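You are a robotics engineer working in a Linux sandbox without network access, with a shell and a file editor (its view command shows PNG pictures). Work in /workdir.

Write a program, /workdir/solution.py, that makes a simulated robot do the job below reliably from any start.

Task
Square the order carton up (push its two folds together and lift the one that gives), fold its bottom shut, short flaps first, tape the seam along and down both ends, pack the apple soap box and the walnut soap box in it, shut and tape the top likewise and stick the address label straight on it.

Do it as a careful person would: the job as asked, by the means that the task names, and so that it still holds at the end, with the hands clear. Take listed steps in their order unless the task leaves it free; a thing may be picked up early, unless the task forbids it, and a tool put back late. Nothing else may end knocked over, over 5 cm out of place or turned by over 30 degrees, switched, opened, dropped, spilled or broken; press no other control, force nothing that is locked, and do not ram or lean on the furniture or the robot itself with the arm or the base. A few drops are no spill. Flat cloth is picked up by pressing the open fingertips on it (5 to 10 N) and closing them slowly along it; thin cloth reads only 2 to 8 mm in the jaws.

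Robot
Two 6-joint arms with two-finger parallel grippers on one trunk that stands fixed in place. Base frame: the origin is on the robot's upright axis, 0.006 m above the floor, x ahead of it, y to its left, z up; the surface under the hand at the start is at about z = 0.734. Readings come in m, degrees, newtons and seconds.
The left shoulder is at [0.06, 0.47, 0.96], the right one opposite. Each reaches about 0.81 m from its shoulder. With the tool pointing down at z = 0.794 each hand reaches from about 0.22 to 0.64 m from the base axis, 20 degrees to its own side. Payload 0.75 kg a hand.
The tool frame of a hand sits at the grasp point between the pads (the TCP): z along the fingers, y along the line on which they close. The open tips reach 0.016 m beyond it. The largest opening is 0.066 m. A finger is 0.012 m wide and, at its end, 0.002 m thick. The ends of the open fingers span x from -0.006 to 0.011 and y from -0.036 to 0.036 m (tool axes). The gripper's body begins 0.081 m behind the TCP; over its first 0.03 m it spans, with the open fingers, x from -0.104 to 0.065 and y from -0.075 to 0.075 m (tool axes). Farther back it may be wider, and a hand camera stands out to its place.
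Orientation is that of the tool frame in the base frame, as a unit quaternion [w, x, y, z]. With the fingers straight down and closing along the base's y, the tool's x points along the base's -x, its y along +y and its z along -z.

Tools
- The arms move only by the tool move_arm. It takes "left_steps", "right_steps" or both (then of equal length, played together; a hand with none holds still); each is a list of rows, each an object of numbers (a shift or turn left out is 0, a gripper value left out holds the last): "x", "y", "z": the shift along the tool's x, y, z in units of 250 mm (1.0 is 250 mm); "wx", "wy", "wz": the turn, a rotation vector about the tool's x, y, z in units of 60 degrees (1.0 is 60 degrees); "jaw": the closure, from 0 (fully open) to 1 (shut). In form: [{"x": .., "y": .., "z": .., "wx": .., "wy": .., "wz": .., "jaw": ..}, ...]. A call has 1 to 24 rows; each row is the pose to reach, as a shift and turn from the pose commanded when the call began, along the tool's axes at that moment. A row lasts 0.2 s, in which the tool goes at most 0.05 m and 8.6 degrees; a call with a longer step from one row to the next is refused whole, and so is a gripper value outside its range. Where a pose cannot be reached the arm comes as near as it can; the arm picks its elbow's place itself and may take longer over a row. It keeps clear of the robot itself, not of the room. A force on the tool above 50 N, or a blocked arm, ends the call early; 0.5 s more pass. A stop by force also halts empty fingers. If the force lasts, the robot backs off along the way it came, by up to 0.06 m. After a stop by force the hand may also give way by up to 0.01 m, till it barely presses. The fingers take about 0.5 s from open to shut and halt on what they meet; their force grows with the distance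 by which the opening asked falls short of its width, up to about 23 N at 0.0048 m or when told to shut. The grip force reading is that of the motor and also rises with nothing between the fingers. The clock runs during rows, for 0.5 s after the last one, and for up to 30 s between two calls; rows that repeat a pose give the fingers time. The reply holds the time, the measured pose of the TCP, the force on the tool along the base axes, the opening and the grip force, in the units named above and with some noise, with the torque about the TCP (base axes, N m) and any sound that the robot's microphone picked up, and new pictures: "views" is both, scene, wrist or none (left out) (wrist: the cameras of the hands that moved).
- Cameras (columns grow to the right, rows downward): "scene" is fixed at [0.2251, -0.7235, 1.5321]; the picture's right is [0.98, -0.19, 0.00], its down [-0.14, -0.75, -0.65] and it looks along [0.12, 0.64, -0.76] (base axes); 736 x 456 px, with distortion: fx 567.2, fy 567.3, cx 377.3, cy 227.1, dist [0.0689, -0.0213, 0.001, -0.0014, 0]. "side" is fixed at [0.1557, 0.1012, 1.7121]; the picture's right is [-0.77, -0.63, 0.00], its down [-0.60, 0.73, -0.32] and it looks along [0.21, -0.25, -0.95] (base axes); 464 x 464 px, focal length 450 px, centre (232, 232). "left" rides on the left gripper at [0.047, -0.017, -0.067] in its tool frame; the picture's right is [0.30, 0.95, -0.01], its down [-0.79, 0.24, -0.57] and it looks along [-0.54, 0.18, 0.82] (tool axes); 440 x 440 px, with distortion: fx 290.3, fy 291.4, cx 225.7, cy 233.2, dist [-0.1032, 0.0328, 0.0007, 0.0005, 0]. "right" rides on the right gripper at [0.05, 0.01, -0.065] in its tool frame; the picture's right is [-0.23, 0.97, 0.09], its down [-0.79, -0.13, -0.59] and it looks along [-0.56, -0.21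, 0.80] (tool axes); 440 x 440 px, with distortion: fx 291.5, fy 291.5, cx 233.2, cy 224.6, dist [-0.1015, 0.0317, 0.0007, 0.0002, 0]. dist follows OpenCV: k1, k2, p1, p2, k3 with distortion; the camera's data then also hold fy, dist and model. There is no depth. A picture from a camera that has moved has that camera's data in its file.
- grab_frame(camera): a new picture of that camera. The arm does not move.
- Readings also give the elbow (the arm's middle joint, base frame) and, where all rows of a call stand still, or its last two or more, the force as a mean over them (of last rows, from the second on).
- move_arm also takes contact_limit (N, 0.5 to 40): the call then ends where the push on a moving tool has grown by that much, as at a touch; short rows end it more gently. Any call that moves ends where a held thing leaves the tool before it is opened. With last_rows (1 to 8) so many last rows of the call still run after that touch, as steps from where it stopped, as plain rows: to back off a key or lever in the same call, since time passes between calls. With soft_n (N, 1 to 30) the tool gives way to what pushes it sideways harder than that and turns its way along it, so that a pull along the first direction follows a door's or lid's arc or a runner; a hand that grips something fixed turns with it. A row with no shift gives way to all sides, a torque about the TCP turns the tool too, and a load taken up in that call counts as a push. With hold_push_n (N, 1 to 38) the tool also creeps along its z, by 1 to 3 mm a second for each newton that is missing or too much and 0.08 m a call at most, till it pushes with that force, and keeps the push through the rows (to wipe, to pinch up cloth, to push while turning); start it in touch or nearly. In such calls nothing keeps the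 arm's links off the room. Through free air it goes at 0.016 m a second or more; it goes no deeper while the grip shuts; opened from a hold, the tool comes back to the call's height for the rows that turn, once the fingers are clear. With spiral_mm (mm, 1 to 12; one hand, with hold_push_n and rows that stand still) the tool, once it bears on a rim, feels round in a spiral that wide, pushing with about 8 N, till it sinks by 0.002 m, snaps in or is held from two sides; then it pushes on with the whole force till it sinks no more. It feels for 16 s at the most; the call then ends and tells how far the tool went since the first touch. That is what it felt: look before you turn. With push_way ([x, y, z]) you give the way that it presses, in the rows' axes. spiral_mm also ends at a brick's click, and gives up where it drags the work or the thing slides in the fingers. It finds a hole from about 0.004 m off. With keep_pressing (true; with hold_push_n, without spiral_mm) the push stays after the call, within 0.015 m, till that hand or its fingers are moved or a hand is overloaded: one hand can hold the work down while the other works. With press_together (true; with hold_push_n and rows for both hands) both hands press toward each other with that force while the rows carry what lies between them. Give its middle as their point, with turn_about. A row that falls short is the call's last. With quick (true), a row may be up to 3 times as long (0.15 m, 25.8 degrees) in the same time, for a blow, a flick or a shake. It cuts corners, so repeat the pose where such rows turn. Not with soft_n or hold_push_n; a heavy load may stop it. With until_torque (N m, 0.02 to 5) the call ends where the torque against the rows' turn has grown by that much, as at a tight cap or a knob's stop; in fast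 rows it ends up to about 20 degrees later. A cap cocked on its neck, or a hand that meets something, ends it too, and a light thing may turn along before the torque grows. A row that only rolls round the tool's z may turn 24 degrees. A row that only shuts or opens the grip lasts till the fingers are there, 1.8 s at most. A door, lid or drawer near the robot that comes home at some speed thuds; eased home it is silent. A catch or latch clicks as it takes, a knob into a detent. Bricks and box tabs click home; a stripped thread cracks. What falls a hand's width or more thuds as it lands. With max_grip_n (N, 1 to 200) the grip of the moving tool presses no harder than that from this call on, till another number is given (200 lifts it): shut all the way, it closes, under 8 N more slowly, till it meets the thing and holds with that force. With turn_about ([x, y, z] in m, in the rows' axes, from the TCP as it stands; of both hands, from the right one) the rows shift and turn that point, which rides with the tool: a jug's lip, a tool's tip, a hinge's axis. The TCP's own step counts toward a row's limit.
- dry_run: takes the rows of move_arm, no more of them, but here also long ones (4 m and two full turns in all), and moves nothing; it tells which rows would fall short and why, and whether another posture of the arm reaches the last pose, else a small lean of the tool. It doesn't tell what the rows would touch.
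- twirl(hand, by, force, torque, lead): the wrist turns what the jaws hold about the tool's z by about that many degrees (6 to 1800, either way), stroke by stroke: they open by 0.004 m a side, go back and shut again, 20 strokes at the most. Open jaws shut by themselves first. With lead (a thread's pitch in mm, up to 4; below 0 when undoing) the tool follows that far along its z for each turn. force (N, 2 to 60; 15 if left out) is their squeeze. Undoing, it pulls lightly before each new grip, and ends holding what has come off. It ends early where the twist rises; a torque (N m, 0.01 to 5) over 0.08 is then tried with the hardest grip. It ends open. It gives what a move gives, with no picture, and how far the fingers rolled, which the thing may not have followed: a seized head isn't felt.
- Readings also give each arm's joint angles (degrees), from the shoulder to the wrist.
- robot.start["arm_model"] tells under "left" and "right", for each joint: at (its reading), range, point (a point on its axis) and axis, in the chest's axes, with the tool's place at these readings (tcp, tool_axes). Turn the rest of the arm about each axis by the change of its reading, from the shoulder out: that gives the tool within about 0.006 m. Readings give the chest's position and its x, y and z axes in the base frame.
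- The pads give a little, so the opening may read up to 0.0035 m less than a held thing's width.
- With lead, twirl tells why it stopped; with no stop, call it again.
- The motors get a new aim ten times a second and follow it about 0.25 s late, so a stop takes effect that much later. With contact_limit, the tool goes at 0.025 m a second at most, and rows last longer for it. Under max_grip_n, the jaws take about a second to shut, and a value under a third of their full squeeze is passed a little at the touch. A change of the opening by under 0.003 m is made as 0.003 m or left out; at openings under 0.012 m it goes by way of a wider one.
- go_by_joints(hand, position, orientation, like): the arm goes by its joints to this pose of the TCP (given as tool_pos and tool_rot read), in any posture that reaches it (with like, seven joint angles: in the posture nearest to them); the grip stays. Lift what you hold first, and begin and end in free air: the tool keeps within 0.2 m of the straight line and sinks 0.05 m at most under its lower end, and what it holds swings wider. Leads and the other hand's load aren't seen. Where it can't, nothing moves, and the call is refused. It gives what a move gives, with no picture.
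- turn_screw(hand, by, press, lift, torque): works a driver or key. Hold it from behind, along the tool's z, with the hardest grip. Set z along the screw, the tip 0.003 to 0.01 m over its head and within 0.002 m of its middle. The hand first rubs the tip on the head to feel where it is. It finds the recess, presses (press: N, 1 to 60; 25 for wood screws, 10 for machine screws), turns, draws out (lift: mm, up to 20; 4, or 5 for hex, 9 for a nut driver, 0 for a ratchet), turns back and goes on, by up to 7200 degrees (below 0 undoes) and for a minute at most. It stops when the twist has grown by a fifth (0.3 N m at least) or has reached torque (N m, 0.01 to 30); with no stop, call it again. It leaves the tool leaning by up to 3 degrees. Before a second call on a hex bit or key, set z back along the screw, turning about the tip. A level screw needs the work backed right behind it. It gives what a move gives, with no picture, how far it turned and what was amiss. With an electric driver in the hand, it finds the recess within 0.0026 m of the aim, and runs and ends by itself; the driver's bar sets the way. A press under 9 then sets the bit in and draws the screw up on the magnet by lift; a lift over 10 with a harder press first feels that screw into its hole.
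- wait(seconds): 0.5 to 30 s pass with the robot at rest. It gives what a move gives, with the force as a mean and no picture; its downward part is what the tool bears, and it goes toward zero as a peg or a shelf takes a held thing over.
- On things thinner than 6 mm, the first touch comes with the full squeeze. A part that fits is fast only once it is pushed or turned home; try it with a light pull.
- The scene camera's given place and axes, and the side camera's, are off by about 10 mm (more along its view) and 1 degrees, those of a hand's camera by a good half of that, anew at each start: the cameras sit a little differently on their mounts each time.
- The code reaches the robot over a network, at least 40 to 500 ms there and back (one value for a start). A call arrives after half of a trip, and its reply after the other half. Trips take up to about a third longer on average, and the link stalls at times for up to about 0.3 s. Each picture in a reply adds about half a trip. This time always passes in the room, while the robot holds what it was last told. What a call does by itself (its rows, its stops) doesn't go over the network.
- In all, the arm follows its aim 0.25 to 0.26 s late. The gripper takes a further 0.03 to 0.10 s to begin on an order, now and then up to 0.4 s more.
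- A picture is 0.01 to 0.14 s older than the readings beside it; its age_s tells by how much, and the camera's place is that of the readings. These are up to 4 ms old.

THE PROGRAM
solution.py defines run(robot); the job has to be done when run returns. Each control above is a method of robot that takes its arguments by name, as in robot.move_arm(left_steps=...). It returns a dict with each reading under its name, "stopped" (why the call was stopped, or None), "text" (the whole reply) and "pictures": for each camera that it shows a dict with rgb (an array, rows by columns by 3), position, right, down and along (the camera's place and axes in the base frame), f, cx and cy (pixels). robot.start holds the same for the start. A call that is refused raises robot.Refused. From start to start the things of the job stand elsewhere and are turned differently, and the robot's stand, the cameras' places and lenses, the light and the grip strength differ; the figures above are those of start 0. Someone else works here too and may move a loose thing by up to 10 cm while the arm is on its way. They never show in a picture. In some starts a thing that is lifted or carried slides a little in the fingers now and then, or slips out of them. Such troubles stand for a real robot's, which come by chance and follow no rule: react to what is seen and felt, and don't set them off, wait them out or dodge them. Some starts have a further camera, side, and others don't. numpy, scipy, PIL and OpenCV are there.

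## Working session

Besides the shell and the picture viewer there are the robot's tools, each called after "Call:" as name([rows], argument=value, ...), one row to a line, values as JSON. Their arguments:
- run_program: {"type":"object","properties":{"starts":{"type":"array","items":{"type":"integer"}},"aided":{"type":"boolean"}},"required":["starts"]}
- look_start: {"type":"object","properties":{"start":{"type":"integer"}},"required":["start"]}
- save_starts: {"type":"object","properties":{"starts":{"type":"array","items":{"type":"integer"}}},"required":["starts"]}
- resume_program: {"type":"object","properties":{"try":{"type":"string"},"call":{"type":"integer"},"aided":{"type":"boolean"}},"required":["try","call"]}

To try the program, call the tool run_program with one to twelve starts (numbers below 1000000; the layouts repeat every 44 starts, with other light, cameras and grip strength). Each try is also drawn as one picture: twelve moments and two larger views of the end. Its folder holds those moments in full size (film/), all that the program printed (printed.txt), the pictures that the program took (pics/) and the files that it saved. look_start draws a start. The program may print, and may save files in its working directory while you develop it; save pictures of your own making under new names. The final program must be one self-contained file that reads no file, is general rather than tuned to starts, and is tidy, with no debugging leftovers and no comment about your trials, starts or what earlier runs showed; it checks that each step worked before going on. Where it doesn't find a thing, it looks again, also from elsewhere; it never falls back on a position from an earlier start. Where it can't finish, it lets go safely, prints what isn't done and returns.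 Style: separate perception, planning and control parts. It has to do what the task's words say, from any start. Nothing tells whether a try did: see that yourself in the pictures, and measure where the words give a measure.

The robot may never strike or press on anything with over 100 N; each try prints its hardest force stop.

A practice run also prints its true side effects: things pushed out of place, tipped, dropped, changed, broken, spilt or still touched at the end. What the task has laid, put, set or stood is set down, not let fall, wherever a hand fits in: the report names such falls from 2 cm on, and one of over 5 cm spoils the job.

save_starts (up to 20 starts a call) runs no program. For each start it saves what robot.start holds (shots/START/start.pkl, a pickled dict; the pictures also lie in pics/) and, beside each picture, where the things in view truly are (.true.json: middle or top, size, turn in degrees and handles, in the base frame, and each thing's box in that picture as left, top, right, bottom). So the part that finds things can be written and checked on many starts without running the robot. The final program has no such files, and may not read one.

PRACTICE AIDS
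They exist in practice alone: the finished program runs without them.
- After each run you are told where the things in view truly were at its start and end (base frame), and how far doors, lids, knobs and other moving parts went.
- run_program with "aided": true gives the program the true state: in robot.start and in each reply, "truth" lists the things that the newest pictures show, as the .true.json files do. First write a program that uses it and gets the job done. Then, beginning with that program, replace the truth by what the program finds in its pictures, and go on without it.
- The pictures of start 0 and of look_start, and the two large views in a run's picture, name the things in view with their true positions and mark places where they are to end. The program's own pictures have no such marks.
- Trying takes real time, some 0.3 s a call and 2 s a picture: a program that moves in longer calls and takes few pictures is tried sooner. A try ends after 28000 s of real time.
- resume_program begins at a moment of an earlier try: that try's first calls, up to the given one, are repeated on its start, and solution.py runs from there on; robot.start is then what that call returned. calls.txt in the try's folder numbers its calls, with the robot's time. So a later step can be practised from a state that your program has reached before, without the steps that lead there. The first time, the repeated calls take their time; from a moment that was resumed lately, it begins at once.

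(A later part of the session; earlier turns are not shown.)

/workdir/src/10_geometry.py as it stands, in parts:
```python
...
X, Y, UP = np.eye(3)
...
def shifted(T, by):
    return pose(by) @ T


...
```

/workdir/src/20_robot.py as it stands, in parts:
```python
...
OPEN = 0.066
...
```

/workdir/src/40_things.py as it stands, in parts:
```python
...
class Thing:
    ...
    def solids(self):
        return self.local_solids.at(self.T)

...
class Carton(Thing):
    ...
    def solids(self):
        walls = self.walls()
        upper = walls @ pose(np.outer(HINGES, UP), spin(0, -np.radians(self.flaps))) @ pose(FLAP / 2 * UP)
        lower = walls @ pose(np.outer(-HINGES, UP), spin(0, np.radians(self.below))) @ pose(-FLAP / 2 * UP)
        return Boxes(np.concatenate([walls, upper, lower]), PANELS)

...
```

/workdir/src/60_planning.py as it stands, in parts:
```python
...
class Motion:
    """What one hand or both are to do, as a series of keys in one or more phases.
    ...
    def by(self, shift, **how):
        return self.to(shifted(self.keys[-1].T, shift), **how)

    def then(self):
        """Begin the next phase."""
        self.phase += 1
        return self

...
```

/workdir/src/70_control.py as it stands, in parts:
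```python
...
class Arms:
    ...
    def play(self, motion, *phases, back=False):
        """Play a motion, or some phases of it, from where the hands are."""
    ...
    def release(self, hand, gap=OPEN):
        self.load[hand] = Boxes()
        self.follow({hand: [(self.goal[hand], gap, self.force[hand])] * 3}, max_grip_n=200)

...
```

```bash
cd /workdir && cat src/85_steps.py
```

```text
class Job(Worker):
    """The steps of the job. Each looks, plans, acts and checks what came of it."""

    gun_home = gun_place = held = None  # where the tape gun lay at first and where last, and how it sits in the hand
    pinch = None  # how the fingers sit on the label

    def steps(self):
        return [("find the things", self.survey),
                ("make room", self.make_room),
                ("square the carton up", self.square),
                ("stand it bottom up", self.stand_up),
                ("fold the bottom's short flaps", partial(self.fold, SHORT)),
                ("shut and tape the bottom", self.shut),
                ("put the tape gun back", self.put_gun_back),
                ("turn the carton over", self.turn_over),
                ("pack the apple soap box", partial(self.pack, "apple", -1)),
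                ("pack the walnut soap box", partial(self.pack, "walnut", 1)),
                ("fold the top's short flaps", partial(self.fold, SHORT)),
                ("shut and tape the top", self.shut),
                ("put the tape gun back", self.put_gun_back),
                ("leave the tape gun as it lay", self.restore_gun),
                ("take the label", self.take_label),
                ("lay the label on the carton", self.lay_label),
                ("press the label on", self.press_label)]

    def shift(self, name, plan):
        """Push or carry a thing as planned."""
        self.park(*set(HANDS) - set(plan.hands))
        motion, hand = self.reach(f"move the {name}", name, plan.make, **only(plan.choice)), plan.hands[0]
        if name == "gun":
            self.gun_home = self.gun_home or self.things["gun"]
        self.arms.play(motion, 0)
        self.arms.true_up(plan.hands)
        if plan.make is moving:
            self.take_hold(hand, name, 200 if name == "gun" else 10)
        self.arms.play(motion, 1)
        ST(*plan.hands)  #D
        if plan.make is moving:
            self.arms.release(hand)
        self.arms.play(motion, 2)
        T = motion.keys[-1].work.T[0] @ inverse(motion.keys[0].work.T[0]) @ self.things[name].T
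        self.track(name, *plan.hands, x=T[0, 3], y=T[1, 3], yaw=azimuth(T[:3, 0]))

    def take_hold(self, hand, name, force):
        if abs(self.arms.grip(hand, force) + 0.001 - self.things[name].breadth) > 0.006:
            raise Trouble(f"the {name} is not between the fingers")

    def tidy(self, *motions):
        """Put the loose things where they are to hand, and out of the way of the work and of these motions."""
        zones = [self.planner.swept(motion) for motion in motions]
        for _ in range(8):
            name, plan = next(((name, plan) for name, plan in tidying_plans(self.planner, zones) if plan), (None, None))
            if not plan:
                break
            self.shift(name, plan)
        D("astray", [name for name in LOOSE if name in self.things and not well_placed(self.planner, name, self.things[name], zones, 0.01)].__repr__())  #D
        self.park(*HANDS)

    def make_room(self):
        for _ in range(6):
            motions = squaring_plan(self.planner, self.things["carton"])
            D("plan", [m.cost for m in motions])  #D
            self.tidy(*motions)
            if motions[0].make is squaring:
                return
            self.shift("carton", motions[0])

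    def square(self):
        raised = 0.0
        for _ in range(7):
            carton = self.things["carton"]
            if carton.corner > 66:
                return
            flat = carton.corner < 14
            choices = dict(SQUARING_CHOICES, until=[60], raised=[raised]) if flat else SQUARING_CHOICES
            motion = self.reach("square the carton up", "carton", squaring, **choices)
            self.arms.play(motion, 0)
            self.arms.true_up(["right"], 0.0008)
            ST()  #D
            self.arms.play(motion, 1)
            ST(); self.look(*HANDS); TR()  #D
            wider = self.arms.spread()
            D("wider", wider)  #D
            if flat and abs(wider) > 0.013:
                raised += 0.002 * np.sign(wider)
                self.arms.play(motion, 1, 0, back=True)
                self.track("carton", *HANDS)
                continue
            self.arms.play(motion, 2)
            self.arms.wait(2 if flat else 6)
            ST(); self.look(*HANDS); TR()  #D
            self.arms.play(motion, 3)
            self.track("carton", *HANDS, corner=28 if flat else 78)
            TR(); CK("sq%d" % _)  #D
        raise Trouble("the carton doesn't stay open")

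    def move_carton(self, station, after, way):
        goal = station.find(self.planner, self.things["carton"], after, way)
        motion = self.reach("move the carton", "carton", goal=[goal], **way)
        for phase in range(4):
            self.arms.play(motion, phase)
            D("  spread", self.arms.spread())  #D
            if self.arms.spread() < -0.02:
                raise Trouble("the carton is not between the hands")
        self.arms.play(motion, 4)
        self.things["carton"] = goal
        self.track("carton", *HANDS)

    def bring(self, station):
        for _ in range(4):
            carton = self.things["carton"]
            if station.cost(self.planner, carton) < np.inf:
                return
            self.move_carton(station, carton, PUSHING)
        raise Trouble("the carton doesn't get to where it is needed")

    def stand_up(self):
        carton = self.things["carton"]
        if isinstance(carton, LyingCarton):
            self.move_carton(FOLDING_STATION, Carton(0, 0, 0, carton.table), dict(LIFTING, turn=[90]))

    def turn_over(self):
        if not self.things["carton"].below:
            self.bring(FLIPPING_STATION)
            self.move_carton(PACKING_STATION, flipped(self.things["carton"]), dict(LIFTING, turn=(180, -180)))

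    def fold(self, flaps):
        station, rest, enough = (FOLDING_STATION, 90, 81) if flaps == SHORT else (SHUTTING_STATION, 54, 42)
        for _ in range(4):
            if self.things["carton"].flaps[list(flaps)].min() > enough:
                return
            self.bring(station)
            motion = self.reach("fold the flaps", "carton", **FOLDING[flaps])
            self.arms.play(motion, 0)
            self.arms.true_up(HANDS)
            self.arms.play(motion, 1)
            self.arms.wait(4)
            ST(); self.look(); TR()  #D
            self.arms.play(motion, 2)
            self.things["carton"] = self.things["carton"].folded(flaps, rest)
            self.things["carton"] = with_flaps_found(self.track("carton", *HANDS), flaps, self.views)
            D("flaps", self.things["carton"].flaps); TR()  #D
        raise Trouble("the flaps don't stay folded")

    def take_gun(self):
        motion = self.reach("take the tape gun", "gun", **TAKING_GUN)
        self.arms.play(motion, 0)
        self.arms.true_up(["right"])
        self.take_hold("right", "gun", 200)
        self.gun_place, self.held = self.things.pop("gun"), HeldGun(motion.choice["lean"])
        self.gun_home = self.gun_home or self.gun_place
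        self.arms.carry("right", self.held.solids(), 3.5)
        self.arms.play(motion, 1)

    def measure_gun(self):
        """The left hand looks how the tape gun sits in the right one."""
        held, ahead = self.held.changed(tool=self.arms.pose("right")), seam_of(self.things["carton"])[1]
        for _ in range(3):
            views = [self.look_at("left", apply(held.T, Gun.roll), (0.27, 0.34), 0.15, unit(-ahead - 0.6 * held.T[:3, 2] - 0.7 * UP))] + self.look()
            found = max((refine(other, views, (9, 6, 4, 2, 1.3, 1), y=0.005) for other in turned(held.moved((0, 0), 14), 21, 7)),
                        key=lambda other: evidence(other, views))
            D("held", found.x, found.y, found.yaw, [np.round(agreement(found, [v]), 2) for v in views], resemblance(found, views)); DRAW("held", views, found)  #D
            if "red tape gun" in PX.fresh: D("  true middle", (apply(inverse(found.T), PX.truth["red tape gun"]["centre"]) * 1e3 - 29 * UP).round())  #D
            if convincing(found, views):
                self.held = found.changed(tool=np.eye(4))
                self.arms.load["right"] = self.held.solids()
                return
        raise Trouble("the tape gun doesn't sit right in the hand")

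    def stroke(self, *without):
        strokes = alternatives(carton=[self.things["carton"]], held=[self.held], pull=[1.2], **TAPING)
        return self.planner.choose("tape the seam", strokes, ["carton", *without], margin=0)

    def put_gun_back(self):
        if "gun" in self.things:
            return
        self.park("left")
        motion = self.planner.choose("put the tape gun back", alternatives(laying_gun, gun=close_to(self.gun_place), lean=(42, 35)))
        self.approach(motion)
        self.arms.true_up(["right"])
        self.arms.play(motion, 0)
        self.arms.release("right", 0.05)
        self.things["gun"] = motion.choice["gun"]
        self.arms.play(motion, 1)
        self.track("gun", "right")
        self.park("right")

    def restore_gun(self):
        for _ in range(3):
            gun = self.things["gun"]
            if np.linalg.norm(gun.place - self.gun_home.place) < 0.032 and abs(wrap(gun.yaw - self.gun_home.yaw)) < 20:
                return self.park("right")
            plan = moving_plan(self.planner, "gun", close_to(self.gun_home))
            if plan:
                self.shift("gun", plan)
        raise Trouble("the tape gun doesn't get back to its place")

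    def roll(self, stroke, *phases):
        """Play phases of the taping stroke, pulling harder where the roller falls behind."""
        for phase in phases:
            self.arms.heard = ""
            for attempt in range(5):
                motion = taping(**stroke.choice)
                keys = [key for key in motion.keys if key.phase == phase]
                motion.keys = keys[-1:] if attempt else keys
                self.arms.play(motion)
                before, wanted, now = (apply(T @ inverse(self.held.grip), Gun.roller) for T in (keys[-2].T[0], keys[-1].T[0], self.arms.pose("right")))
                behind = (wanted - now) @ unit(wanted - before)
                top, a = seam_of(self.things["carton"]); D("  roller", phase, (np.array([a, UP, np.cross(UP, a)]) @ (now - top) * 1e3).round(), "behind", behind, "pull", stroke.choice["pull"])  #D
                if behind < 0.005:
                    break
                stroke.choice["pull"] += min(100 * behind, 2)
            else:
                raise Trouble("the tape gun's roller doesn't get on")
            if "snap" in self.arms.heard and phase in (2, 3) or "rip" not in self.arms.heard:
                raise Trouble("the tape doesn't run off in one piece")

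    def tape(self):
        """With the gun at the far end, the left hand shuts the flaps; it makes way when the tape holds them."""
        self.approach(self.stroke())
        self.arms.true_up(["right"])
        self.measure_gun()
        astride = self.reach("hold the flaps down", "carton", **HOLDING_ASTRIDE)
        self.arms.play(astride, 0)
        self.things["carton"] = self.things["carton"].folded()
        carton = self.track("carton", "left")
        stroke = self.stroke("left")
        beside = self.planner.keeping_clear(self.planner.swept(stroke, work=False))
        aside = beside.choose("hold the carton", alternatives(carton=[carton], **HOLDING_ASIDE), ["carton", "right"], margin=0)
        self.arms.start(stroke)
        self.arms.play(stroke, 0)
        self.roll(stroke, 1, 2)
        self.look("left"); TR()  #D
        self.arms.play(astride, 1)
        self.approach(aside)
        self.arms.true_up(["left"])
        self.arms.play(aside, 0)
        self.roll(stroke, 3, 4)
        self.things["carton"] = carton.folded().changed(taped=True)
        self.arms.play(stroke, 5)
        self.arms.play(stroke, 6)
        self.arms.play(aside, 1)

    def shut(self):
        if self.things["carton"].taped:
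            return
        self.fold(LONG)
        self.bring(TAPING_STATION)
        self.park("left")
        CK("long%d" % STEP[0])  #D
        self.take_gun()
        self.tape()

    def packed(self, name):
        """Look into the carton from above: does this soap box lie in it?"""
        carton = self.things["carton"]
        view = self.look_at("left", carton.place, (0.3, 0.36), 0.04)
        floor = apply(carton.T, list(product(spread(0.1, 0.01), spread(0.07, 0.01), [0.038])))
        D("  packed", name, view.likeness(floor, Soap.tints[name])[0].sum())  #D
        return view.likeness(floor, Soap.tints[name])[0].sum() > 4

    def pack(self, name, slot):
        self.bring(PACKING_STATION)
        self.park("right")
        motion = self.reach(f"take the {name} soap box", name, **TAKING_SOAP)
        self.arms.play(motion, 0)
        self.arms.true_up(["left"])
        self.take_hold("left", name, 12)
        self.arms.carry("left", PACKING_LOAD, 1.0)
        self.things.pop(name)
        self.arms.play(motion, 1)
        self.look("left")  #D
        motion = self.reach("reach into the carton", "carton", without=[], hand=["left"], slot=[slot], **PACKING)
        self.arms.play(motion, 0)
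        ST("left"); self.look("left"); TR()  #D
        self.arms.release("left")
        self.arms.play(motion, 1)
        self.packed(name)

    def take_label(self):
        self.park("right")
        self.track("carton")
        motion = self.reach("take the label", "feeder", **TAKING_LABEL)
        self.arms.play(motion, 0)
        self.arms.true_up(["left"])
        self.arms.grip("left")
        self.arms.play(motion, 1)
        self.pinch = label_grip(motion.choice["swing"], motion.choice["roll"])
        self.arms.carry("left", Label.local_solids.at(inverse(self.pinch) @ about(0 * X, X, -SAG) @ pose(Label.length / 2 * Y)), 0)

    def measure_label(self, bend):
        """The right hand looks how the label sits in the left one, which holds it at this slope."""
        tool = self.arms.pose("left")
        T = self.arms.load["left"].at(tool).T[0]
        views = [self.look_at("right", T[:3, 3], (0.2, 0.3), 0.15, unit(-T[:3, 2] - UP))] + self.look()
        label = Label(*T[:2, 3], azimuth(T[:3, 0]), T[2, 3]).changed(slope=bend + SAG)
        label = locate(turned(label, 20, 4), views, (0.02, 0.02), 0.005, table=0.005, slope=6)
        CMP("label", label, views)  #D
        if resemblance(label, views) < 0.4:
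            raise Trouble("the label is not in the hand")
        self.pinch = inverse(label.T @ pose(-Label.length / 2 * Y, rotation(X, label.slope - bend))) @ tool

    def lay_label(self):
        """The right hand holds the label's far end down while the left fingers come off its glue."""
        choice = self.reach("lay the label on the carton", "carton", grip=[self.pinch], **LAYING_LABEL).choice
        self.measure_label(choice["bend"])
        carton = self.track("carton", "right")
        motion = laying_label(carton, **dict(choice, grip=self.pinch))
        self.arms.start(motion)
        self.arms.play(motion, 0)
        spots = [(0.045 * choice["way"], 0.04), (0.025 * choice["way"], 0.04)]
        press = self.planner.choose("hold the label down", alternatives(carton=[carton], hand=["right"], spots=[spots], **PRESSING), ["carton"])
        self.approach(press)
        self.arms.play(press, 0)
        self.arms.carry("left", Boxes(), 0)
        self.arms.play(motion, 1)
        self.arms.play(press, 1)

    def press_label(self):
        self.park("left")
        spots = [(way * along, gap) for way, gap in ((1, 0.018), (-1, 0.052)) for along in spread(0.048, 0.016)]
        self.arms.play(self.reach("press the label on", "carton", hand=["right"], spots=[spots], **PRESSING))
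        top, ahead = seam_of(self.things["carton"])
        self.look_at("right", top, (0.24, 0.3), 0.1)
        carton = self.track("carton", "right")
        label = follow(Label(*top[:2], carton.yaw + 90, top[2]), self.views, wide=False)
        CMP("label", label, self.views)  #D
        self.park("right")
        if not convincing(label, self.views) or abs(wrap(label.yaw - carton.yaw, 90)) > 6:
            raise Trouble("the label doesn't lie straight on the carton")
```

```bash
cd /workdir && cat src/40_things.py
```

```text
# ======================================================================================
# Perception: models of the things
# ======================================================================================

class Thing:
    """A thing on the table: x, y and yaw tell where, table how high the table is."""

    local_outline, local_solids, tint, cost = None, None, None, 0.0

    def __init__(self, x, y, yaw, table):
        self.x, self.y, self.yaw, self.table = x, y, yaw, table

    def changed(self, **values):
        other = copy.copy(self)
        vars(other).update(values)
        return other

    @property
    def place(self):
        return np.array([self.x, self.y, self.table])

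    @property
    def T(self):
        return pose(self.place, spin(2, np.radians(self.yaw)))

    def moved(self, by, turn=0.0):
        return self.changed(x=self.x + by[0], y=self.y + by[1], yaw=self.yaw + turn)

    def outline(self):
        return self.local_outline.at(self.T)

    def solids(self):
        return self.local_solids.at(self.T)

    def patches(self):
        """Points at which the thing shows its tint."""
        solids = self.solids()
        return np.concatenate([Boxes(solids.T, solids.half * part).corners() for part in (0.85, 0.65)]).reshape(-1, 3)


LENGTH, WIDTH, HEIGHT, FLAP, CARD = 0.22, 0.15, 0.101, 0.075, 0.004
SHORT, LONG = (1, 3), (0, 2)
HINGES = np.array([HEIGHT / 2, HEIGHT / 2 - CARD] * 2)
WALLS = np.array([LENGTH, WIDTH] * 2)
PANELS = np.array([(w / 2, CARD / 2, h) for w, h in zip(WALLS, HINGES)] + [(w / 2 - 0.003, CARD / 2, FLAP / 2) for w in WALLS] * 2)


class Carton(Thing):
    """The carton, standing. Its own x runs along the seam and its z up.

    Walls 0 to 3 face -y, +x, +y and -x. corner is the angle between walls (90 when square), flap0 to flap3 tell how
    far the upper flaps are folded in, and below how far the lower ones are (0, or 90 when shut).
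    """

    tint = (-0.36, -0.08), (-0.62, -0.16), (3.9, 9)
    edges = [Outline.box(half, 0.0105) for half in PANELS]
    local_outline = Outline.joined(edges)
    panel_of = np.repeat(np.arange(12), [len(e.points) for e in edges])
    corner, below, flap0, flap1, flap2, flap3, taped = 90.0, 0.0, 0.0, 0.0, 0.0, 0.0, False

    def folded(self, flaps=SHORT + LONG, angle=90.0):
        return self.changed(**{f"flap{k}": angle for k in flaps})

    @property
    def flaps(self):
        return np.array([self.flap0, self.flap1, self.flap2, self.flap3])

    @property
    def middle(self):
        """The frame in the middle of the four walls."""
        return self.T @ pose((HEIGHT / 2 + (CARD / 2 if self.below else FLAP)) * UP)

    def walls(self):
        """Frames in the middle of the walls, with y inward."""
        side, turned = WIDTH / 2 * heading(self.corner), np.radians([0, self.corner, 180, 180 + self.corner])
        return self.middle @ pose([-side, LENGTH / 2 * X, side, -LENGTH / 2 * X], spin(2, turned)) @ pose(-CARD / 2 * Y)

    def hinges(self):
        """Frames in the middle of the upper flaps' creases, with x along them and y inward."""
        return self.walls() @ pose(np.outer(HINGES, UP))

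    def solids(self):
        walls = self.walls()
        upper = walls @ pose(np.outer(HINGES, UP), spin(0, -np.radians(self.flaps))) @ pose(FLAP / 2 * UP)
        lower = walls @ pose(np.outer(-HINGES, UP), spin(0, np.radians(self.below))) @ pose(-FLAP / 2 * UP)
        return Boxes(np.concatenate([walls, upper, lower]), PANELS)

    def outline(self):
        """The panels' edges; where one panel runs on flat into the next, the edge faces nowhere."""
        T, local = self.solids().T[self.panel_of], self.local_outline
        R = np.swapaxes(T[:, :3, :3], 1, 2)
        rim, wall, level = local.faces.sum(1), self.panel_of % 4, self.panel_of // 4
        bend = np.where((level == 1) & (rim[:, 2] == 1) & self.taped, 0, 90.0)
        bend = np.where(rim[:, 2] == np.choose(level, [1, -1, 9]), abs(self.flaps[wall]), bend)
        bend = np.where(rim[:, 2] == np.choose(level, [-1, 9, 1]), self.below, bend)
        bend = np.where((level == 0) & (rim[:, 0] == (-1) ** wall), self.corner, bend)
        return Outline((local.points[:, None] @ R)[:, 0] + T[:, :3, 3], (local.along[:, None] @ R)[:, 0],
                       local.faces @ R * (bend > 20)[:, None, None])


class LyingCarton(Carton):
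    """The carton lying on wall 0, flat or opened up. x and y tell where that wall's middle is, and yaw points to the
    fold that lifts. Its "upper" flaps are the bottom's."""

    corner = 2.0
    size, hold = (LENGTH + WIDTH, HEIGHT + 2 * FLAP), (WIDTH / 2, 0, 0.003)  # while it is flat

    @property
    def middle(self):
        return self.T @ pose(CARD * UP, spin(0, np.pi / 2)) @ pose(WIDTH / 2 * heading(self.corner))


class Unexplored(Thing):
    """The space that things may fill, as long as they have not been found."""

    local_solids = Boxes.spanning((0.2, 1, -1, 1, 0, 0.09), (0.6, 1, -0.7, 0.4, 0, 0.29))


class Soap(Thing):
    """A soap box; size is its extent along its own x and y and upward."""

    tints = {"apple": ((-0.07, 0.35), (-1.0, -0.3), (3.9, 9)), "walnut": ((-0.42, -0.14), (0.17, 0.6), (3.5, 9))}
    size = (0.08, 0.054, 0.03)
    hold, breadth, drag = (0, 0, 0.015), 0.054, 0.0  # where the fingertips take it to put it aside, and what pull that needs

    def solids(self):
        return Boxes((self.T @ pose(self.size[2] / 2 * UP))[None], np.array([self.size]) / 2)

    def outline(self):
        box = self.solids()
        return Outline.box(box.half[0], 0.005).at(box.T[0])


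class Feeder(Thing):
    """The label feeder; the label sticks out along its -y."""

    tint = (-0.16, 0.12), (-0.12, 0.16), (0, 9)
    top, label_front = 0.0755, -0.083
    local_solids = Boxes.spanning((-0.0595, 0.0595, -0.049, 0.058, 0, 0.073), (-0.038, 0.038, -0.083, -0.049, 0.0735, 0.075))
    local_outline = Outline.joined([Outline.box(local_solids.half[0], 0.007).at(local_solids.T[0]), Outline.polygon(
        [(-0.038, -0.083, 0.0755), (0.038, -0.083, 0.0755), (0.038, 0.031, 0.0755), (-0.038, 0.031, 0.0755)], 0.006)])

    def patches(self):
        """On its grey top and the white label."""
        return apply(self.T, [(x, y, self.top) for x in spread(0.05, 0.025) for y in spread(0.04, 0.02)])


class Label(Thing):
    """The address label. table is the height of its middle, and it slopes down along its y."""

    tint = (-0.14, 0.1), (-0.15, 0.12), (4.9, 9)
    length, slope = 0.114, 0.0
    local_solids = Boxes.spanning((-0.038, 0.038, -0.057, 0.057, -0.001, -0.0002))
    local_outline = Outline.polygon([(-0.038, -0.057, 0), (0.038, -0.057, 0), (0.038, 0.057, 0), (-0.038, 0.057, 0)], 0.004)

    @property
    def T(self):
        return super().T @ pose(R=rotation(X, -self.slope))


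class Leaflet(Thing):
    """The instruction sheet, which leans back along its y."""

    tint = (-0.12, 0.1), (-0.15, 0.12), (4.9, 9)
    sheet = pose((0, -0.0965, 0), spin(0, np.radians(62.5)))
    local_solids = Boxes.spanning((-0.21, 0.21, 0, 0.297, -0.004, 0)).at(sheet)
    local_outline = Outline.polygon([(-0.21, 0, 0), (0.21, 0, 0), (0.21, 0.297, 0), (-0.21, 0.297, 0)], 0.012).at(sheet)


class Gun(Thing):
    """The tape gun, lying on its side plate. Its x runs from the handle's end to the roller."""

    tint = (-3, -0.7), (-0.9, 0.3), (0, 9)
    roll, roller = np.array([(0.0393, 0.0104, 0.029), (0.141, -0.049, 0.029)])
    hold, breadth, drag = (-0.05, -0.0173, 0.018), 0.022, 3.0
    handle = Boxes.spanning((-0.152, -0.022, -0.0285, -0.0061, 0.015, 0.041))
    local_solids = (Boxes(pose(roll - 0.003 * UP, spin(2, np.radians([0, 60, 120]))), np.array([(0.047, 0.027, 0.025)] * 3))
                    + handle + Boxes.spanning((0.11, 0.152, -0.06, -0.022, 0, 0.053)))
    local_outline = Outline.joined([Outline.circle(roll + 0.0235 * UP, 0.0535, 40), Outline.circle(roll + 0.0245 * UP, 0.0371, 36),
                                    Outline.circle(roll + 0.028 * UP, 0.0138, 10), Outline.circle(roller + 0.027 * UP, 0.0125, 10),
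                                    Outline.box(handle.half[0], 0.006).at(handle.T[0])])

    def patches(self):
        """On the red handle and the red hub."""
        return Outline.joined([Outline.line((-0.145, -0.0175, 0.035), (-0.05, -0.0175, 0.035), 8),
                               Outline.circle(self.roll + 0.025 * UP, 0.022, 8)]).at(self.T).points


class HeldGun(Gun):
    """The tape gun in the hand. The tool holds its handle at x, y above the side plate, leaning back by yaw."""

    tool = np.eye(4)

    def __init__(self, yaw):
        self.x, self.y, self.yaw = -0.038, 0.029, yaw

    @property
    def grip(self):
        return pose((self.x, -0.0173, self.y), axes(leaning(-X, self.yaw), -Y))

    @property
    def T(self):
        return self.tool @ inverse(self.grip)
```

```bash
cd /workdir && cat dev/mock_more.py dev/harness.py dev/why.py dev/e.sh dev/p.sh; cat /tmp/pre.py
```

```text
Arms.pose=Arms.target
def _grip(s,hand,force=200):
    s.follow({hand: [(s.goal[hand], 0.0, s.force[hand])] * 6}); return .022 if force==200 and hand=='right' else .053 if force<20 else .001
Arms.grip=_grip
lib.with_flaps_found=lambda c,f,v:c
lib.follow=lambda t,v,wide:t
MJob.measure_gun=lambda s:s.look_at("left", apply(s.held.changed(tool=s.arms.pose("right")).T, Gun.roll), (0.27, 0.34), 0.15, unit(-seam_of(s.things["carton"])[1] - 0.6 * s.held.changed(tool=s.arms.pose("right")).T[:3, 2] - 0.7 * UP))
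MJob.views=[]
lib.STEP=[0]
def _packed(s,name): s.look_at("left", s.things["carton"].place, (0.3, 0.36), 0.04); return True
MJob.packed=_packed
def _ml(s,bend):
    T = s.arms.load["left"].at(s.arms.pose("left")).T[0]; s.look_at("right", T[:3, 3], (0.2, 0.3), 0.15, unit(-T[:3, 2] - UP))
MJob.measure_label=_ml
lib.convincing=lambda *a:True


# ---- dev harness ----
import pickle, sys, types, traceback, time, glob, os
np.set_printoptions(precision=3, suppress=True, linewidth=200)
_m = types.ModuleType('sol'); sys.modules['sol'] = _m
for _k, _v in list(globals().items()):
    if isinstance(_v, type) and _v.__module__ == Worker.__module__ or _k == 'Worker': setattr(_m, _k, _v)
for _v in list(vars(_m).values()):
    if isinstance(_v, type): _v.__module__ = 'sol'
class Proxy:
    def __init__(s, r): s.r = r; s.start = r.start; s.Refused = r.Refused; s.n = 0; s.truth = {}; s.fresh = set(); s.note(r.start); s.job = None; s.log = open('log.pkl', 'wb'); s.nv = 0
    def note(s, r):
        for t in r.get('truth') or []: n = t['name'].replace('order carton ', ''); s.truth[n] = t; s.fresh.add(n)
    def __getattr__(s, name):
        def call(**k):
            s.n += 1; r = getattr(s.r, name)(**k)
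            if name != 'grab_frame': s.fresh = set()
            s.note(r); a = s.job.arms
            if name == 'grab_frame':
                c = k['camera']; pic = dict(r['pictures'][c]); pic['rgb'] = cv2.imencode('.png', pic['rgb'], [cv2.IMWRITE_PNG_COMPRESSION, 1])[1]
                e = dict(n=s.n, cam=c, pic=pic, truth=r.get('truth'), read={k: v for k, v in a.reading.items() if k not in ('pictures', 'text', 'truth')}, force=dict(a.force), things={n: (type(t).__name__, vars(t)) for n, t in s.job.things.items()}, cal=s.job.calibration.x, seats=getattr(s.job.calibration, 'seats', None), cams=s.job.calibration.cameras)
            else:
                e = dict(n=s.n, call=name, read={k: v for k, v in r.items() if k not in ('pictures', 'truth')}, hands=[h for h in HANDS if h + '_steps' in k])
                if r.get('stopped') or r.get('heard'): D('!', r.get('stopped') or '', r.get('heard') or '')
            pickle.dump(e, s.log); s.log.flush()
            return r
        return call
_dbg = None
def D(*a):
    _dbg.write('%d %.0fs ' % (PX.n, PX.job.arms.reading['clock']) + ' '.join(str(np.round(x, 3) if isinstance(x, float) else x) for x in a) + '\n'); _dbg.flush()
def TR(tag=''):
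    T = PX.truth; S = sorted(PX.fresh)
    D('  >>', tag, ' '.join(''.join(w[0] for w in n.replace('back', 'K').split()) + '=%.0f' % T[n]['now'] for n in S if abs(T[n].get('now', 0)) > 2 and n not in ('back wall', 'right wall')), *[(n[:8], T[n]['centre'], T[n].get('yaw'), T[n].get('tilt')) for n in SHOW if n in S])
def ST(*hands):
    a = PX.job.arms
    for h in hands or HANDS: D('  ', h[0], a.pose(h)[:3, 3], 'err', ((a.pose(h) - a.target(h))[:3, 3] * 1e3).round(), '%.0fdeg' % effort(a.pose(h), a.target(h), 9, 1), 'F', a.reading[h + '_wrist_force'], 'gap', a.opening(h))
def DRAW(tag, views, *things):
    ims = []
    for v in views:
        im = v.rgb.copy(); im[~v.clear, 2] = im[~v.clear, 2] // 2 + 70; P = np.vstack([t.outline().points[v.sees(t.outline(), t.solids())] for t in things]); u = v.project(P)
        lo, hi = np.clip(u.min(0) - 25, 0, v.size - 60).astype(int), np.clip(u.max(0) + 25, 60, v.size).astype(int); sc = 500 / (hi - lo).max()
        im = cv2.warpAffine(im, np.array([[sc, 0, -sc * lo[0]], [0, sc, -sc * lo[1]]]), (500, 500), flags=cv2.INTER_CUBIC)
        for p in (u - lo) * sc:
            if abs(p).max() < 3000: cv2.circle(im, tuple((p * 8).astype(int)), 7, (0, 255, 0), -1, cv2.LINE_AA, 3)
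        cv2.putText(im, '%d %s' % (PX.n, tag), (3, 15), 0, .5, (255, 255, 255)); ims.append(im)
    cv2.imwrite('d%03d_%s.jpg' % (PX.n, tag), np.hstack(ims)[:, :, ::-1])
TRUE = {'carton': 'order carton', 'feeder': 'label feeder', 'gun': 'red tape gun', 'apple': 'apple soap box', 'walnut': 'walnut soap box', 'label': 'address label'}
def CMP(name, t, views):
    g = PX.truth.get(TRUE.get(name)); o = ''
    if g and (TRUE[name] in PX.fresh or name == 'feeder'):
        C = t.solids().T[[0, 2], :3, 3] if name == 'carton' else [t.place + UP * g['size'][2] / 2]
        o = ('err', min(((c - g['centre']) * 1e3 for c in C), key=np.linalg.norm).round(), '%.1f' % wrap(t.yaw - g['yaw'], 180))
    D('  see', name, {k: round(float(v), 3 if k in 'xytable' else 1) for k, v in vars(t).items() if np.isscalar(v)}, 'agr', [(round(float(a), 2), int(n)) for a, n in (agreement(t, [v]) for v in views)], 'res %.2f' % resemblance(t, views), *o); DRAW(name, views, t)
def CK(tag):
    j = PX.job; keep = j.robot; j.robot = j.arms.robot = None; views = vars(j).pop('views', None)
    pickle.dump((PX.n, STEP[0], j), open('ck_%s.pkl' % tag, 'wb')); j.robot = j.arms.robot = keep; D('CK', tag)
    if views is not None: j.views = views
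SHOW = ['order carton']; STEP = [0]
def run(robot):
    global PX, _dbg
    PX = Proxy(robot); _dbg = open('dbg.txt', 'w'); first = 0; t0 = time.process_time()
    if robot.start['clock'] > 0:
        PX.n, first, job = pickle.load(open(RESUME, 'rb')); job.robot = job.arms.robot = PX
        assert abs(job.arms.reading['clock'] - robot.start['clock']) < 40, (job.arms.reading['clock'], robot.start['clock'])
        if 'left_tool_pos' in robot.start: job.arms.reading = robot.start
    else: job = Job(PX)
    PX.job = job; STEP[0] = first
    try:
        for k, (words, step) in list(enumerate(job.steps()))[first:LAST]:
            STEP[0] = k; D('=====', k, words); step(); STEP[0] = k + 1; CK(str(k + 1))
        if 'experiment' in globals(): experiment(job)
    except Exception as e:
        D(traceback.format_exc()); print('FAILED in step', STEP[0], repr(e)[:150])
    print('clock %.0f calls %d cpu %.0f' % (job.arms.reading['clock'], PX.n, time.process_time() - t0))
def STEPWISE(job, motion, *phases, every=1, cams=('scene',)):
    keys = [k for k in motion.keys if k.phase in phases or not phases]
    for i in range(0, len(keys), every):
        m = copy.copy(motion); m.keys = keys[i:i + every]; job.arms.play(m); ST(*motion.hands); [job.view(c) for c in cams]; TR()
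from collections import Counter
PARTS = 'motor rail d405 bracket cam'.split()
def why1(P, m, without=(), margin=0.005):
    if not np.isfinite(P.postures(m)):
        for k, h in enumerate(m.hands):
            qs = [P.arms.models[h].backward(m.series('T')[:, k], f) for f in (0, 1)]; q = max(qs, key=lambda q: (headroom(q) > 3).sum()); r = headroom(q); i = r.argmin()
            if r[i] <= 3: return h[0] + (' reach' if not np.isfinite(q[i]).all() or q[i, 2] < .48 else ' j%d' % np.minimum(q[i] - LIMITS[:, 0], LIMITS[:, 1] - q[i]).argmin()) + ' p%d' % m.keys[i].phase
        return 'jump'
    obs = {n: t.solids() for n, t in P.things.items() if n not in without}; obs.update(stand=STAND, room=ROOM_WALLS); g = m.gaps(); W = []
    for k, h in enumerate(m.hands):
        ld = m.load.get(h, P.arms.load[h]); l0 = Boxes() if len(m.keys[0].work.half) else ld; whole, body = (P.arms.models[h].boxes(m.q[k], g[:, k], t, ld if t else l0) for t in (1, 0)); W.append(whole)
        for n, o, b, mg in [(n, o, whole, margin) for n, o in obs.items()] + [('table', Boxes.spanning((0, 1, -1.2, 1, 0.5, P.things["carton"].table)), body, margin), ('work', m.work(), body, 0)] + [(o, P.arms.boxes(o), body, margin) for o in HANDS if o not in (*m.hands, *without)]:
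            c = b.clearance(o)
            if c.min() < mg:
                j = np.argmin([b[i:i + 1].clearance(o).min() for i in range(len(b.half))]); nf = 8 if b is whole else 4
                return '%s %s-%s p%d' % (h[0], (PARTS + ['finger'] * nf + ['load'] * len((ld if b is whole else l0).half) + ['upper'] * 2 + ['fore'] * 3 + ['wrist'])[j], n, m.keys[c.argmin()].phase)
    if len(W) == 2 and W[0].clearance(W[1]).min() - .005 < margin: return 'arms p%d' % m.keys[W[0].clearance(W[1]).argmin()].phase
    for n, o in obs.items():
        c = m.work().clearance(o, .03)
        if c.min() < min(.008, c[0] - .002): return 'work-%s p%d' % (n, m.keys[c.argmin()].phase)
    return 'ok'
def why(P, motions, without=(), margin=0.005): return Counter(why1(P, m, without, margin) for m in motions).most_common(30)
_choose = Planner.choose
def choose(s, purpose, motions, without=(), margin=0.005):
    motions = list(motions)
    try: return _choose(s, purpose, motions, without, margin)
    except Trouble: D('WHY', purpose, str(why(s, motions[::len(motions) // 150 + 1], without, margin)[:5])); raise
Planner.choose = choose
_options = Planner.options
def whyalone(P, make, name, thing, styles, **c): return [why(P, alternatives(make, thing, styles=[{h: s} for s in styles], **{k: v[:2] for k, v in c.items()}), (name, *HANDS)) for h in HANDS]
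def options(s, name, thing, make, **c):
    L = list(_options(s, name, thing, make, **c))
    if not L and 'styles' in c and sys._getframe(1).f_code.co_name == 'reach': D('WHY alone', str([w[:4] for w in whyalone(s, make, name, thing, **c)]))
    return L
Planner.options = options
def WHYST(st, P, carton, goal, way):
    if not os.environ.get('WHY'): return '-'
    for c, sk in [(goal, s) for s in st.skills] + [(carton, dict(way, goal=[goal]))]:
        if st.cost(P, c, [sk]) == np.inf:
            sk = dict(sk); make = sk.pop('make'); L = list(_options(P, 'carton', c, make, **sk))
            return make.__name__ + str(why(P, L, ('carton', *HANDS))[:3] if L else [w[:3] for w in whyalone(P, make, 'carton', c, **sk) if 'ok' not in dict(w)])
_route = Planner.route
def route(s, hand, goal, gap, **k):
    try: return _route(s, hand, goal, gap, **k)
    except Trouble:
        for q in (s.arms.goal[hand], goal):
            b = s.arms.models[hand].boxes(q, gap, load=s.arms.load[hand]); obs = {n: t.solids() for n, t in s.things.items()}; obs.update(stand=STAND, other=s.arms.boxes(OTHER[hand]))
            D('WHY route', np.degrees(q).round(), str({n: round(float(b.clearance(o)), 3) for n, o in obs.items() if b.clearance(o) < .04}))
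        if os.environ.get('WHY'): pickle.dump((s, hand, goal, gap), open('/tmp/route.pkl', 'wb'))
        raise
Planner.route = route
#!/bin/bash
cd /workdir/dev && python -c "from sub import *; import sys; exec(sys.stdin.read())"
#!/bin/bash
cd /workdir/dev && python -c "from lib import *; exec(sys.stdin.read())"
from mockbot import Bot
j=Job(Bot(3)); P=j.planner; j.things['carton']=Carton(.4,0,90,.738); P.table_edge=pose(.2*X)
j.arms.boxes=lambda h:Boxes()
def cost(ms,w=['carton']):
    m=P.best(ms,w); return '%.1f'%m.cost if m else '-'
SHUT=dict(flap0=90,flap1=90,flap2=90,flap3=90)
```

```bash
cd /workdir && sed -n 1,135p src/50_perception.py
```

```text
# ======================================================================================
# Perception: finding things, and calibrating arms and cameras on them
# ======================================================================================

CHANCE = 0.35  # the support that an outline gets from edges that have nothing to do with it


def spread(half, step):
    count = int(half / step + 0.5)
    return np.arange(-count, count + 1) * step


def agreement(thing, views, reach=2.0, part=slice(None)):
    """How well the views bear the thing's outline out (0 to 1), and how many of its points are in sight."""
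    outline, solids, support, count = thing.outline()[part], thing.solids(), 0.0, 0
    for view in views:
        borne, clear = view.support(*view.normals(outline[view.sees(outline, solids)]), reach)
        support, count = support + borne.sum(), count + clear.sum()
    return support / max(count, 1), count


def evidence(thing, views, reach=2.0, part=slice(None)):
    share, count = agreement(thing, views, reach, part)
    return (share - 0.2) * count


def resemblance(thing, views):
    """How much of the thing shows its tint in the views, from 0 to 1."""
    alike, clear = np.sum([view.likeness(thing.patches(), thing.tint) for view in views], (0, 2))
    return alike / max(clear, 1)


def scan(variants, views, half, step, keep=4):
    """Slide each variant of a thing over the table, half (x, y) to either side; gives the best distinct finds."""
    everywhere = np.stack(np.meshgrid(spread(half[0], step), spread(half[1], step), [0.0]), -1).reshape(-1, 1, 3)
    finds = []
    for thing in variants:
        outline, solids, patches = thing.outline(), thing.solids(), thing.patches()
        colour = 0
        for view in views:
            alike, clear = view.likeness(patches[::len(patches) // 40 + 1] + everywhere, thing.tint)
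            colour = colour + (alike - CHANCE * clear).mean(1)
        likely = np.argsort(-colour)[:400]
        shifts, score = everywhere[likely], 0.6 * colour[likely]
        for view in views:
            shown = outline[view.sees(outline, solids)]
            shown = shown[::len(shown.points) // 130 + 1]
            points = (shown.points + shifts).astype(np.float32)
            at = view.project(points)
            normals = (view.project(points + 1e-3 * shown.along) - at)[..., ::-1] * [-1, 1]
            support, clear = view.support(at, normals, 1.5 + step * view.focal[0] / np.linalg.norm(view.eye - thing.place))
            score += (support - CHANCE * clear).sum(1) / max(len(shown.points), 1)
        for _ in range(keep):
            shift = shifts[score.argmax(), 0]
            finds.append((score.max(), thing.moved(shift)))
            score[np.linalg.norm(shifts[:, 0] - shift, axis=1) < 1.5 * step] = -9
    best = []
    for _, thing in sorted(finds, key=lambda find: -find[0]):
        if len(best) < keep and all(apart(thing, other) > 1.3 * step for other in best):
            best.append(thing)
    return best


def apart(thing, other):
    """How far two states of a thing are from each other, at the most."""
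    return np.linalg.norm(thing.solids().corners() - other.solids().corners(), axis=-1).max()


def refine(thing, views, reaches=(5, 3, 2, 1.3, 1), **doubts):
    """Fit the thing's place, and further values that are named with their doubt, to the views."""
    doubts = {"x": 0.01, "y": 0.01, "yaw": 5, **doubts}
    cameras = [view.T for view in views]

    def moved(x):
        return thing.changed(**{name: getattr(thing, name) + doubt * step for (name, doubt), step in zip(doubts.items(), x)})

    return moved(settle(lambda x: (moved(x).outline(), moved(x).solids(), cameras), np.zeros(len(doubts)), views, reaches))


def locate(variants, views, half, step, keep=4, **doubts):
    """The best fit, starting from what a scan finds and from the middle variant."""
    return max((refine(thing, views, **doubts) for thing in [variants[len(variants) // 2], *scan(variants, views, half, step, keep)]),
               key=lambda thing: evidence(thing, views) * (0.2 + resemblance(thing, views)))


def turned(thing, half, step):
    return [thing.changed(yaw=thing.yaw + by) for by in spread(half, step)]


def follow(thing, views, wide):
    """Find a thing again close to where it is expected, or in a wide area round that."""
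    half, step, turns = (0.14, 0.009, (42, 6)) if wide else (0.02, 0.005, (6, 3))
    if isinstance(thing, Soap) and wide:
        turns = 84, 12
    if not isinstance(thing, Carton) or thing.corner < 5:
        return locate(turned(thing, *turns), views, (half, half), step, 3)
    corners = np.clip(thing.corner + spread(0 if thing.taped or thing.below else 36 if wide else 12, 6), 2, 135)
    variants = [variant.changed(corner=corner) for variant in turned(thing, *turns) for corner in corners]
    return locate(variants, views, (half, half), step, 3, corner=5, **{f"flap{k}": 4 for k in range(4) if not thing.taped})


def with_flaps_found(carton, flaps, views):
    """The carton with these flaps at the angles that the views show, whatever was expected."""
    for k in flaps:
        carton = max((carton.folded([k], angle) for angle in np.arange(-10.0, 125, 2.5)),
                     key=lambda other: evidence(other, views) - 0.1 * abs(other.flaps - carton.flaps).sum())
    return carton


def convincing(thing, views):
    share, count = agreement(thing, views)
    return share > 0.47 and count > 35 and resemblance(thing, views) > 0.3


def table_edge(things, views):
    """The table's near edge, as a frame whose x points onto the table: the line at which the table's colour begins."""
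    solids, table = sum((thing.solids() for thing in things), Boxes()).grown(0.006), things[0].table
    xs, ys, best = np.arange(0.12, 0.45, 0.005), np.arange(-0.55, 0.38, 0.015), (-1, None)
    points = np.stack(np.meshgrid(xs, ys, [table]), -1).reshape(-1, 3)
    seen, alike = 0, 0
    for view in views:
        at = view.index(view.project(points))
        shown, hue = view.clear[at] & ~hidden(points, view.eye, solids), view.tone[at] @ [1, -1, 0]
        usual = hue[shown & (points[:, 0] > 0.36)]
        if len(usual) > 50:
            seen, alike = seen + shown, alike + shown * (hue > 0.6 * np.median(usual))
    wood = ((alike > 0.7 * seen) | hidden(points, points.mean(0) + 9 * UP, solids)).reshape(len(ys), len(xs))
    for turn in spread(12, 1):
        profile = np.mean([np.interp(xs - y * sin(turn), xs, row) for y, row in zip(ys, wood)], 0)
        rise = ndimage.gaussian_filter1d(profile, 2, order=1)
        if rise.max() > best[0]:
            best = rise.max(), pose((xs[rise.argmax()], 0, table), rotation(UP, turn))
    return best[1]
```

```bash
cd /workdir && dev/e.sh <<'EOF'
sub(65,'''    motion = Motion(hand, shifted(twisted @ grasp, 0.05 * UP), OPEN, thing.solids(), cost=cost)
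    motion.breadth''','''    gap = min(thing.breadth + 0.028, OPEN)
    motion = Motion(hand, shifted(twisted @ grasp, 0.05 * UP), gap, thing.solids(), cost=cost)
    motion.breadth''')
sub(65,'return motion.then().by(0.05 * UP, gap=OPEN)','return motion.then().by(0.05 * UP, gap=gap)')
sub(65,'side=(1, -1), lean=(0, 15, 30), height=[0.002])','side=(1, -1), lean=(0, 15, 30, -15), tilt=(0, -10), height=[0.002])')
sub(65,'lean=(0, 20, 35), height=[0.02])','lean=(0, 20, 35), height=[0.008])')
sub(85,'''            self.arms.release(hand)
        self.arms.play(motion, 2)''','''            self.arms.release(hand, motion.keys[-1].gap[0])
        self.arms.play(motion, 2)''')
sub(66,'(0, 15, 30), (0.025, 0.045))))}','(0, 15, 30), (0.018, 0.027))))}')
EOF
cd dev && time G='astray.*[a-z]{3}' python mock.py 0 3 2>&1 | cut -c1-260
```

```text
 0 234s cpu41 astray [apple] | astray [apple] | astray [apple] | astray [apple] | astray [apple] | astray [apple]
 1 104s cpu3 
 2 146s cpu7 
 3 113s cpu8 
 4 135s cpu7 
 5 152s cpu6 
 6 155s cpu9 
 7 127s cpu10 
 8 112s cpu5 
 9 130s cpu8 
10 152s cpu10 
11 139s cpu7 
12 151s cpu5 
13 123s cpu4 
14 151s cpu8 
15 130s cpu4 
16 124s cpu4 
17 128s cpu5 
18 156s cpu13 
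19 139s cpu8 
20 153s cpu7 
21 116s cpu4 
22 133s cpu6 
23 126s cpu4 
24 121s cpu4 
25 148s cpu8 
26 155s cpu7 
27 124s cpu4 
28 107s cpu3 
29 126s cpu11 TROUBLE 2 no way to square the carton up
30 43s cpu5 astray [walnut] | TROUBLE 1 no way to move the carton
31 134s cpu4 
32 138s cpu5 
33 106s cpu3 
34 150s cpu6 
35 140s cpu8 
36 146s cpu5 
37 125s cpu4 
38 103s cpu3 
39 120s cpu4 
real	2m19.549s
user	4m34.390s
sys	0m0.727s
```

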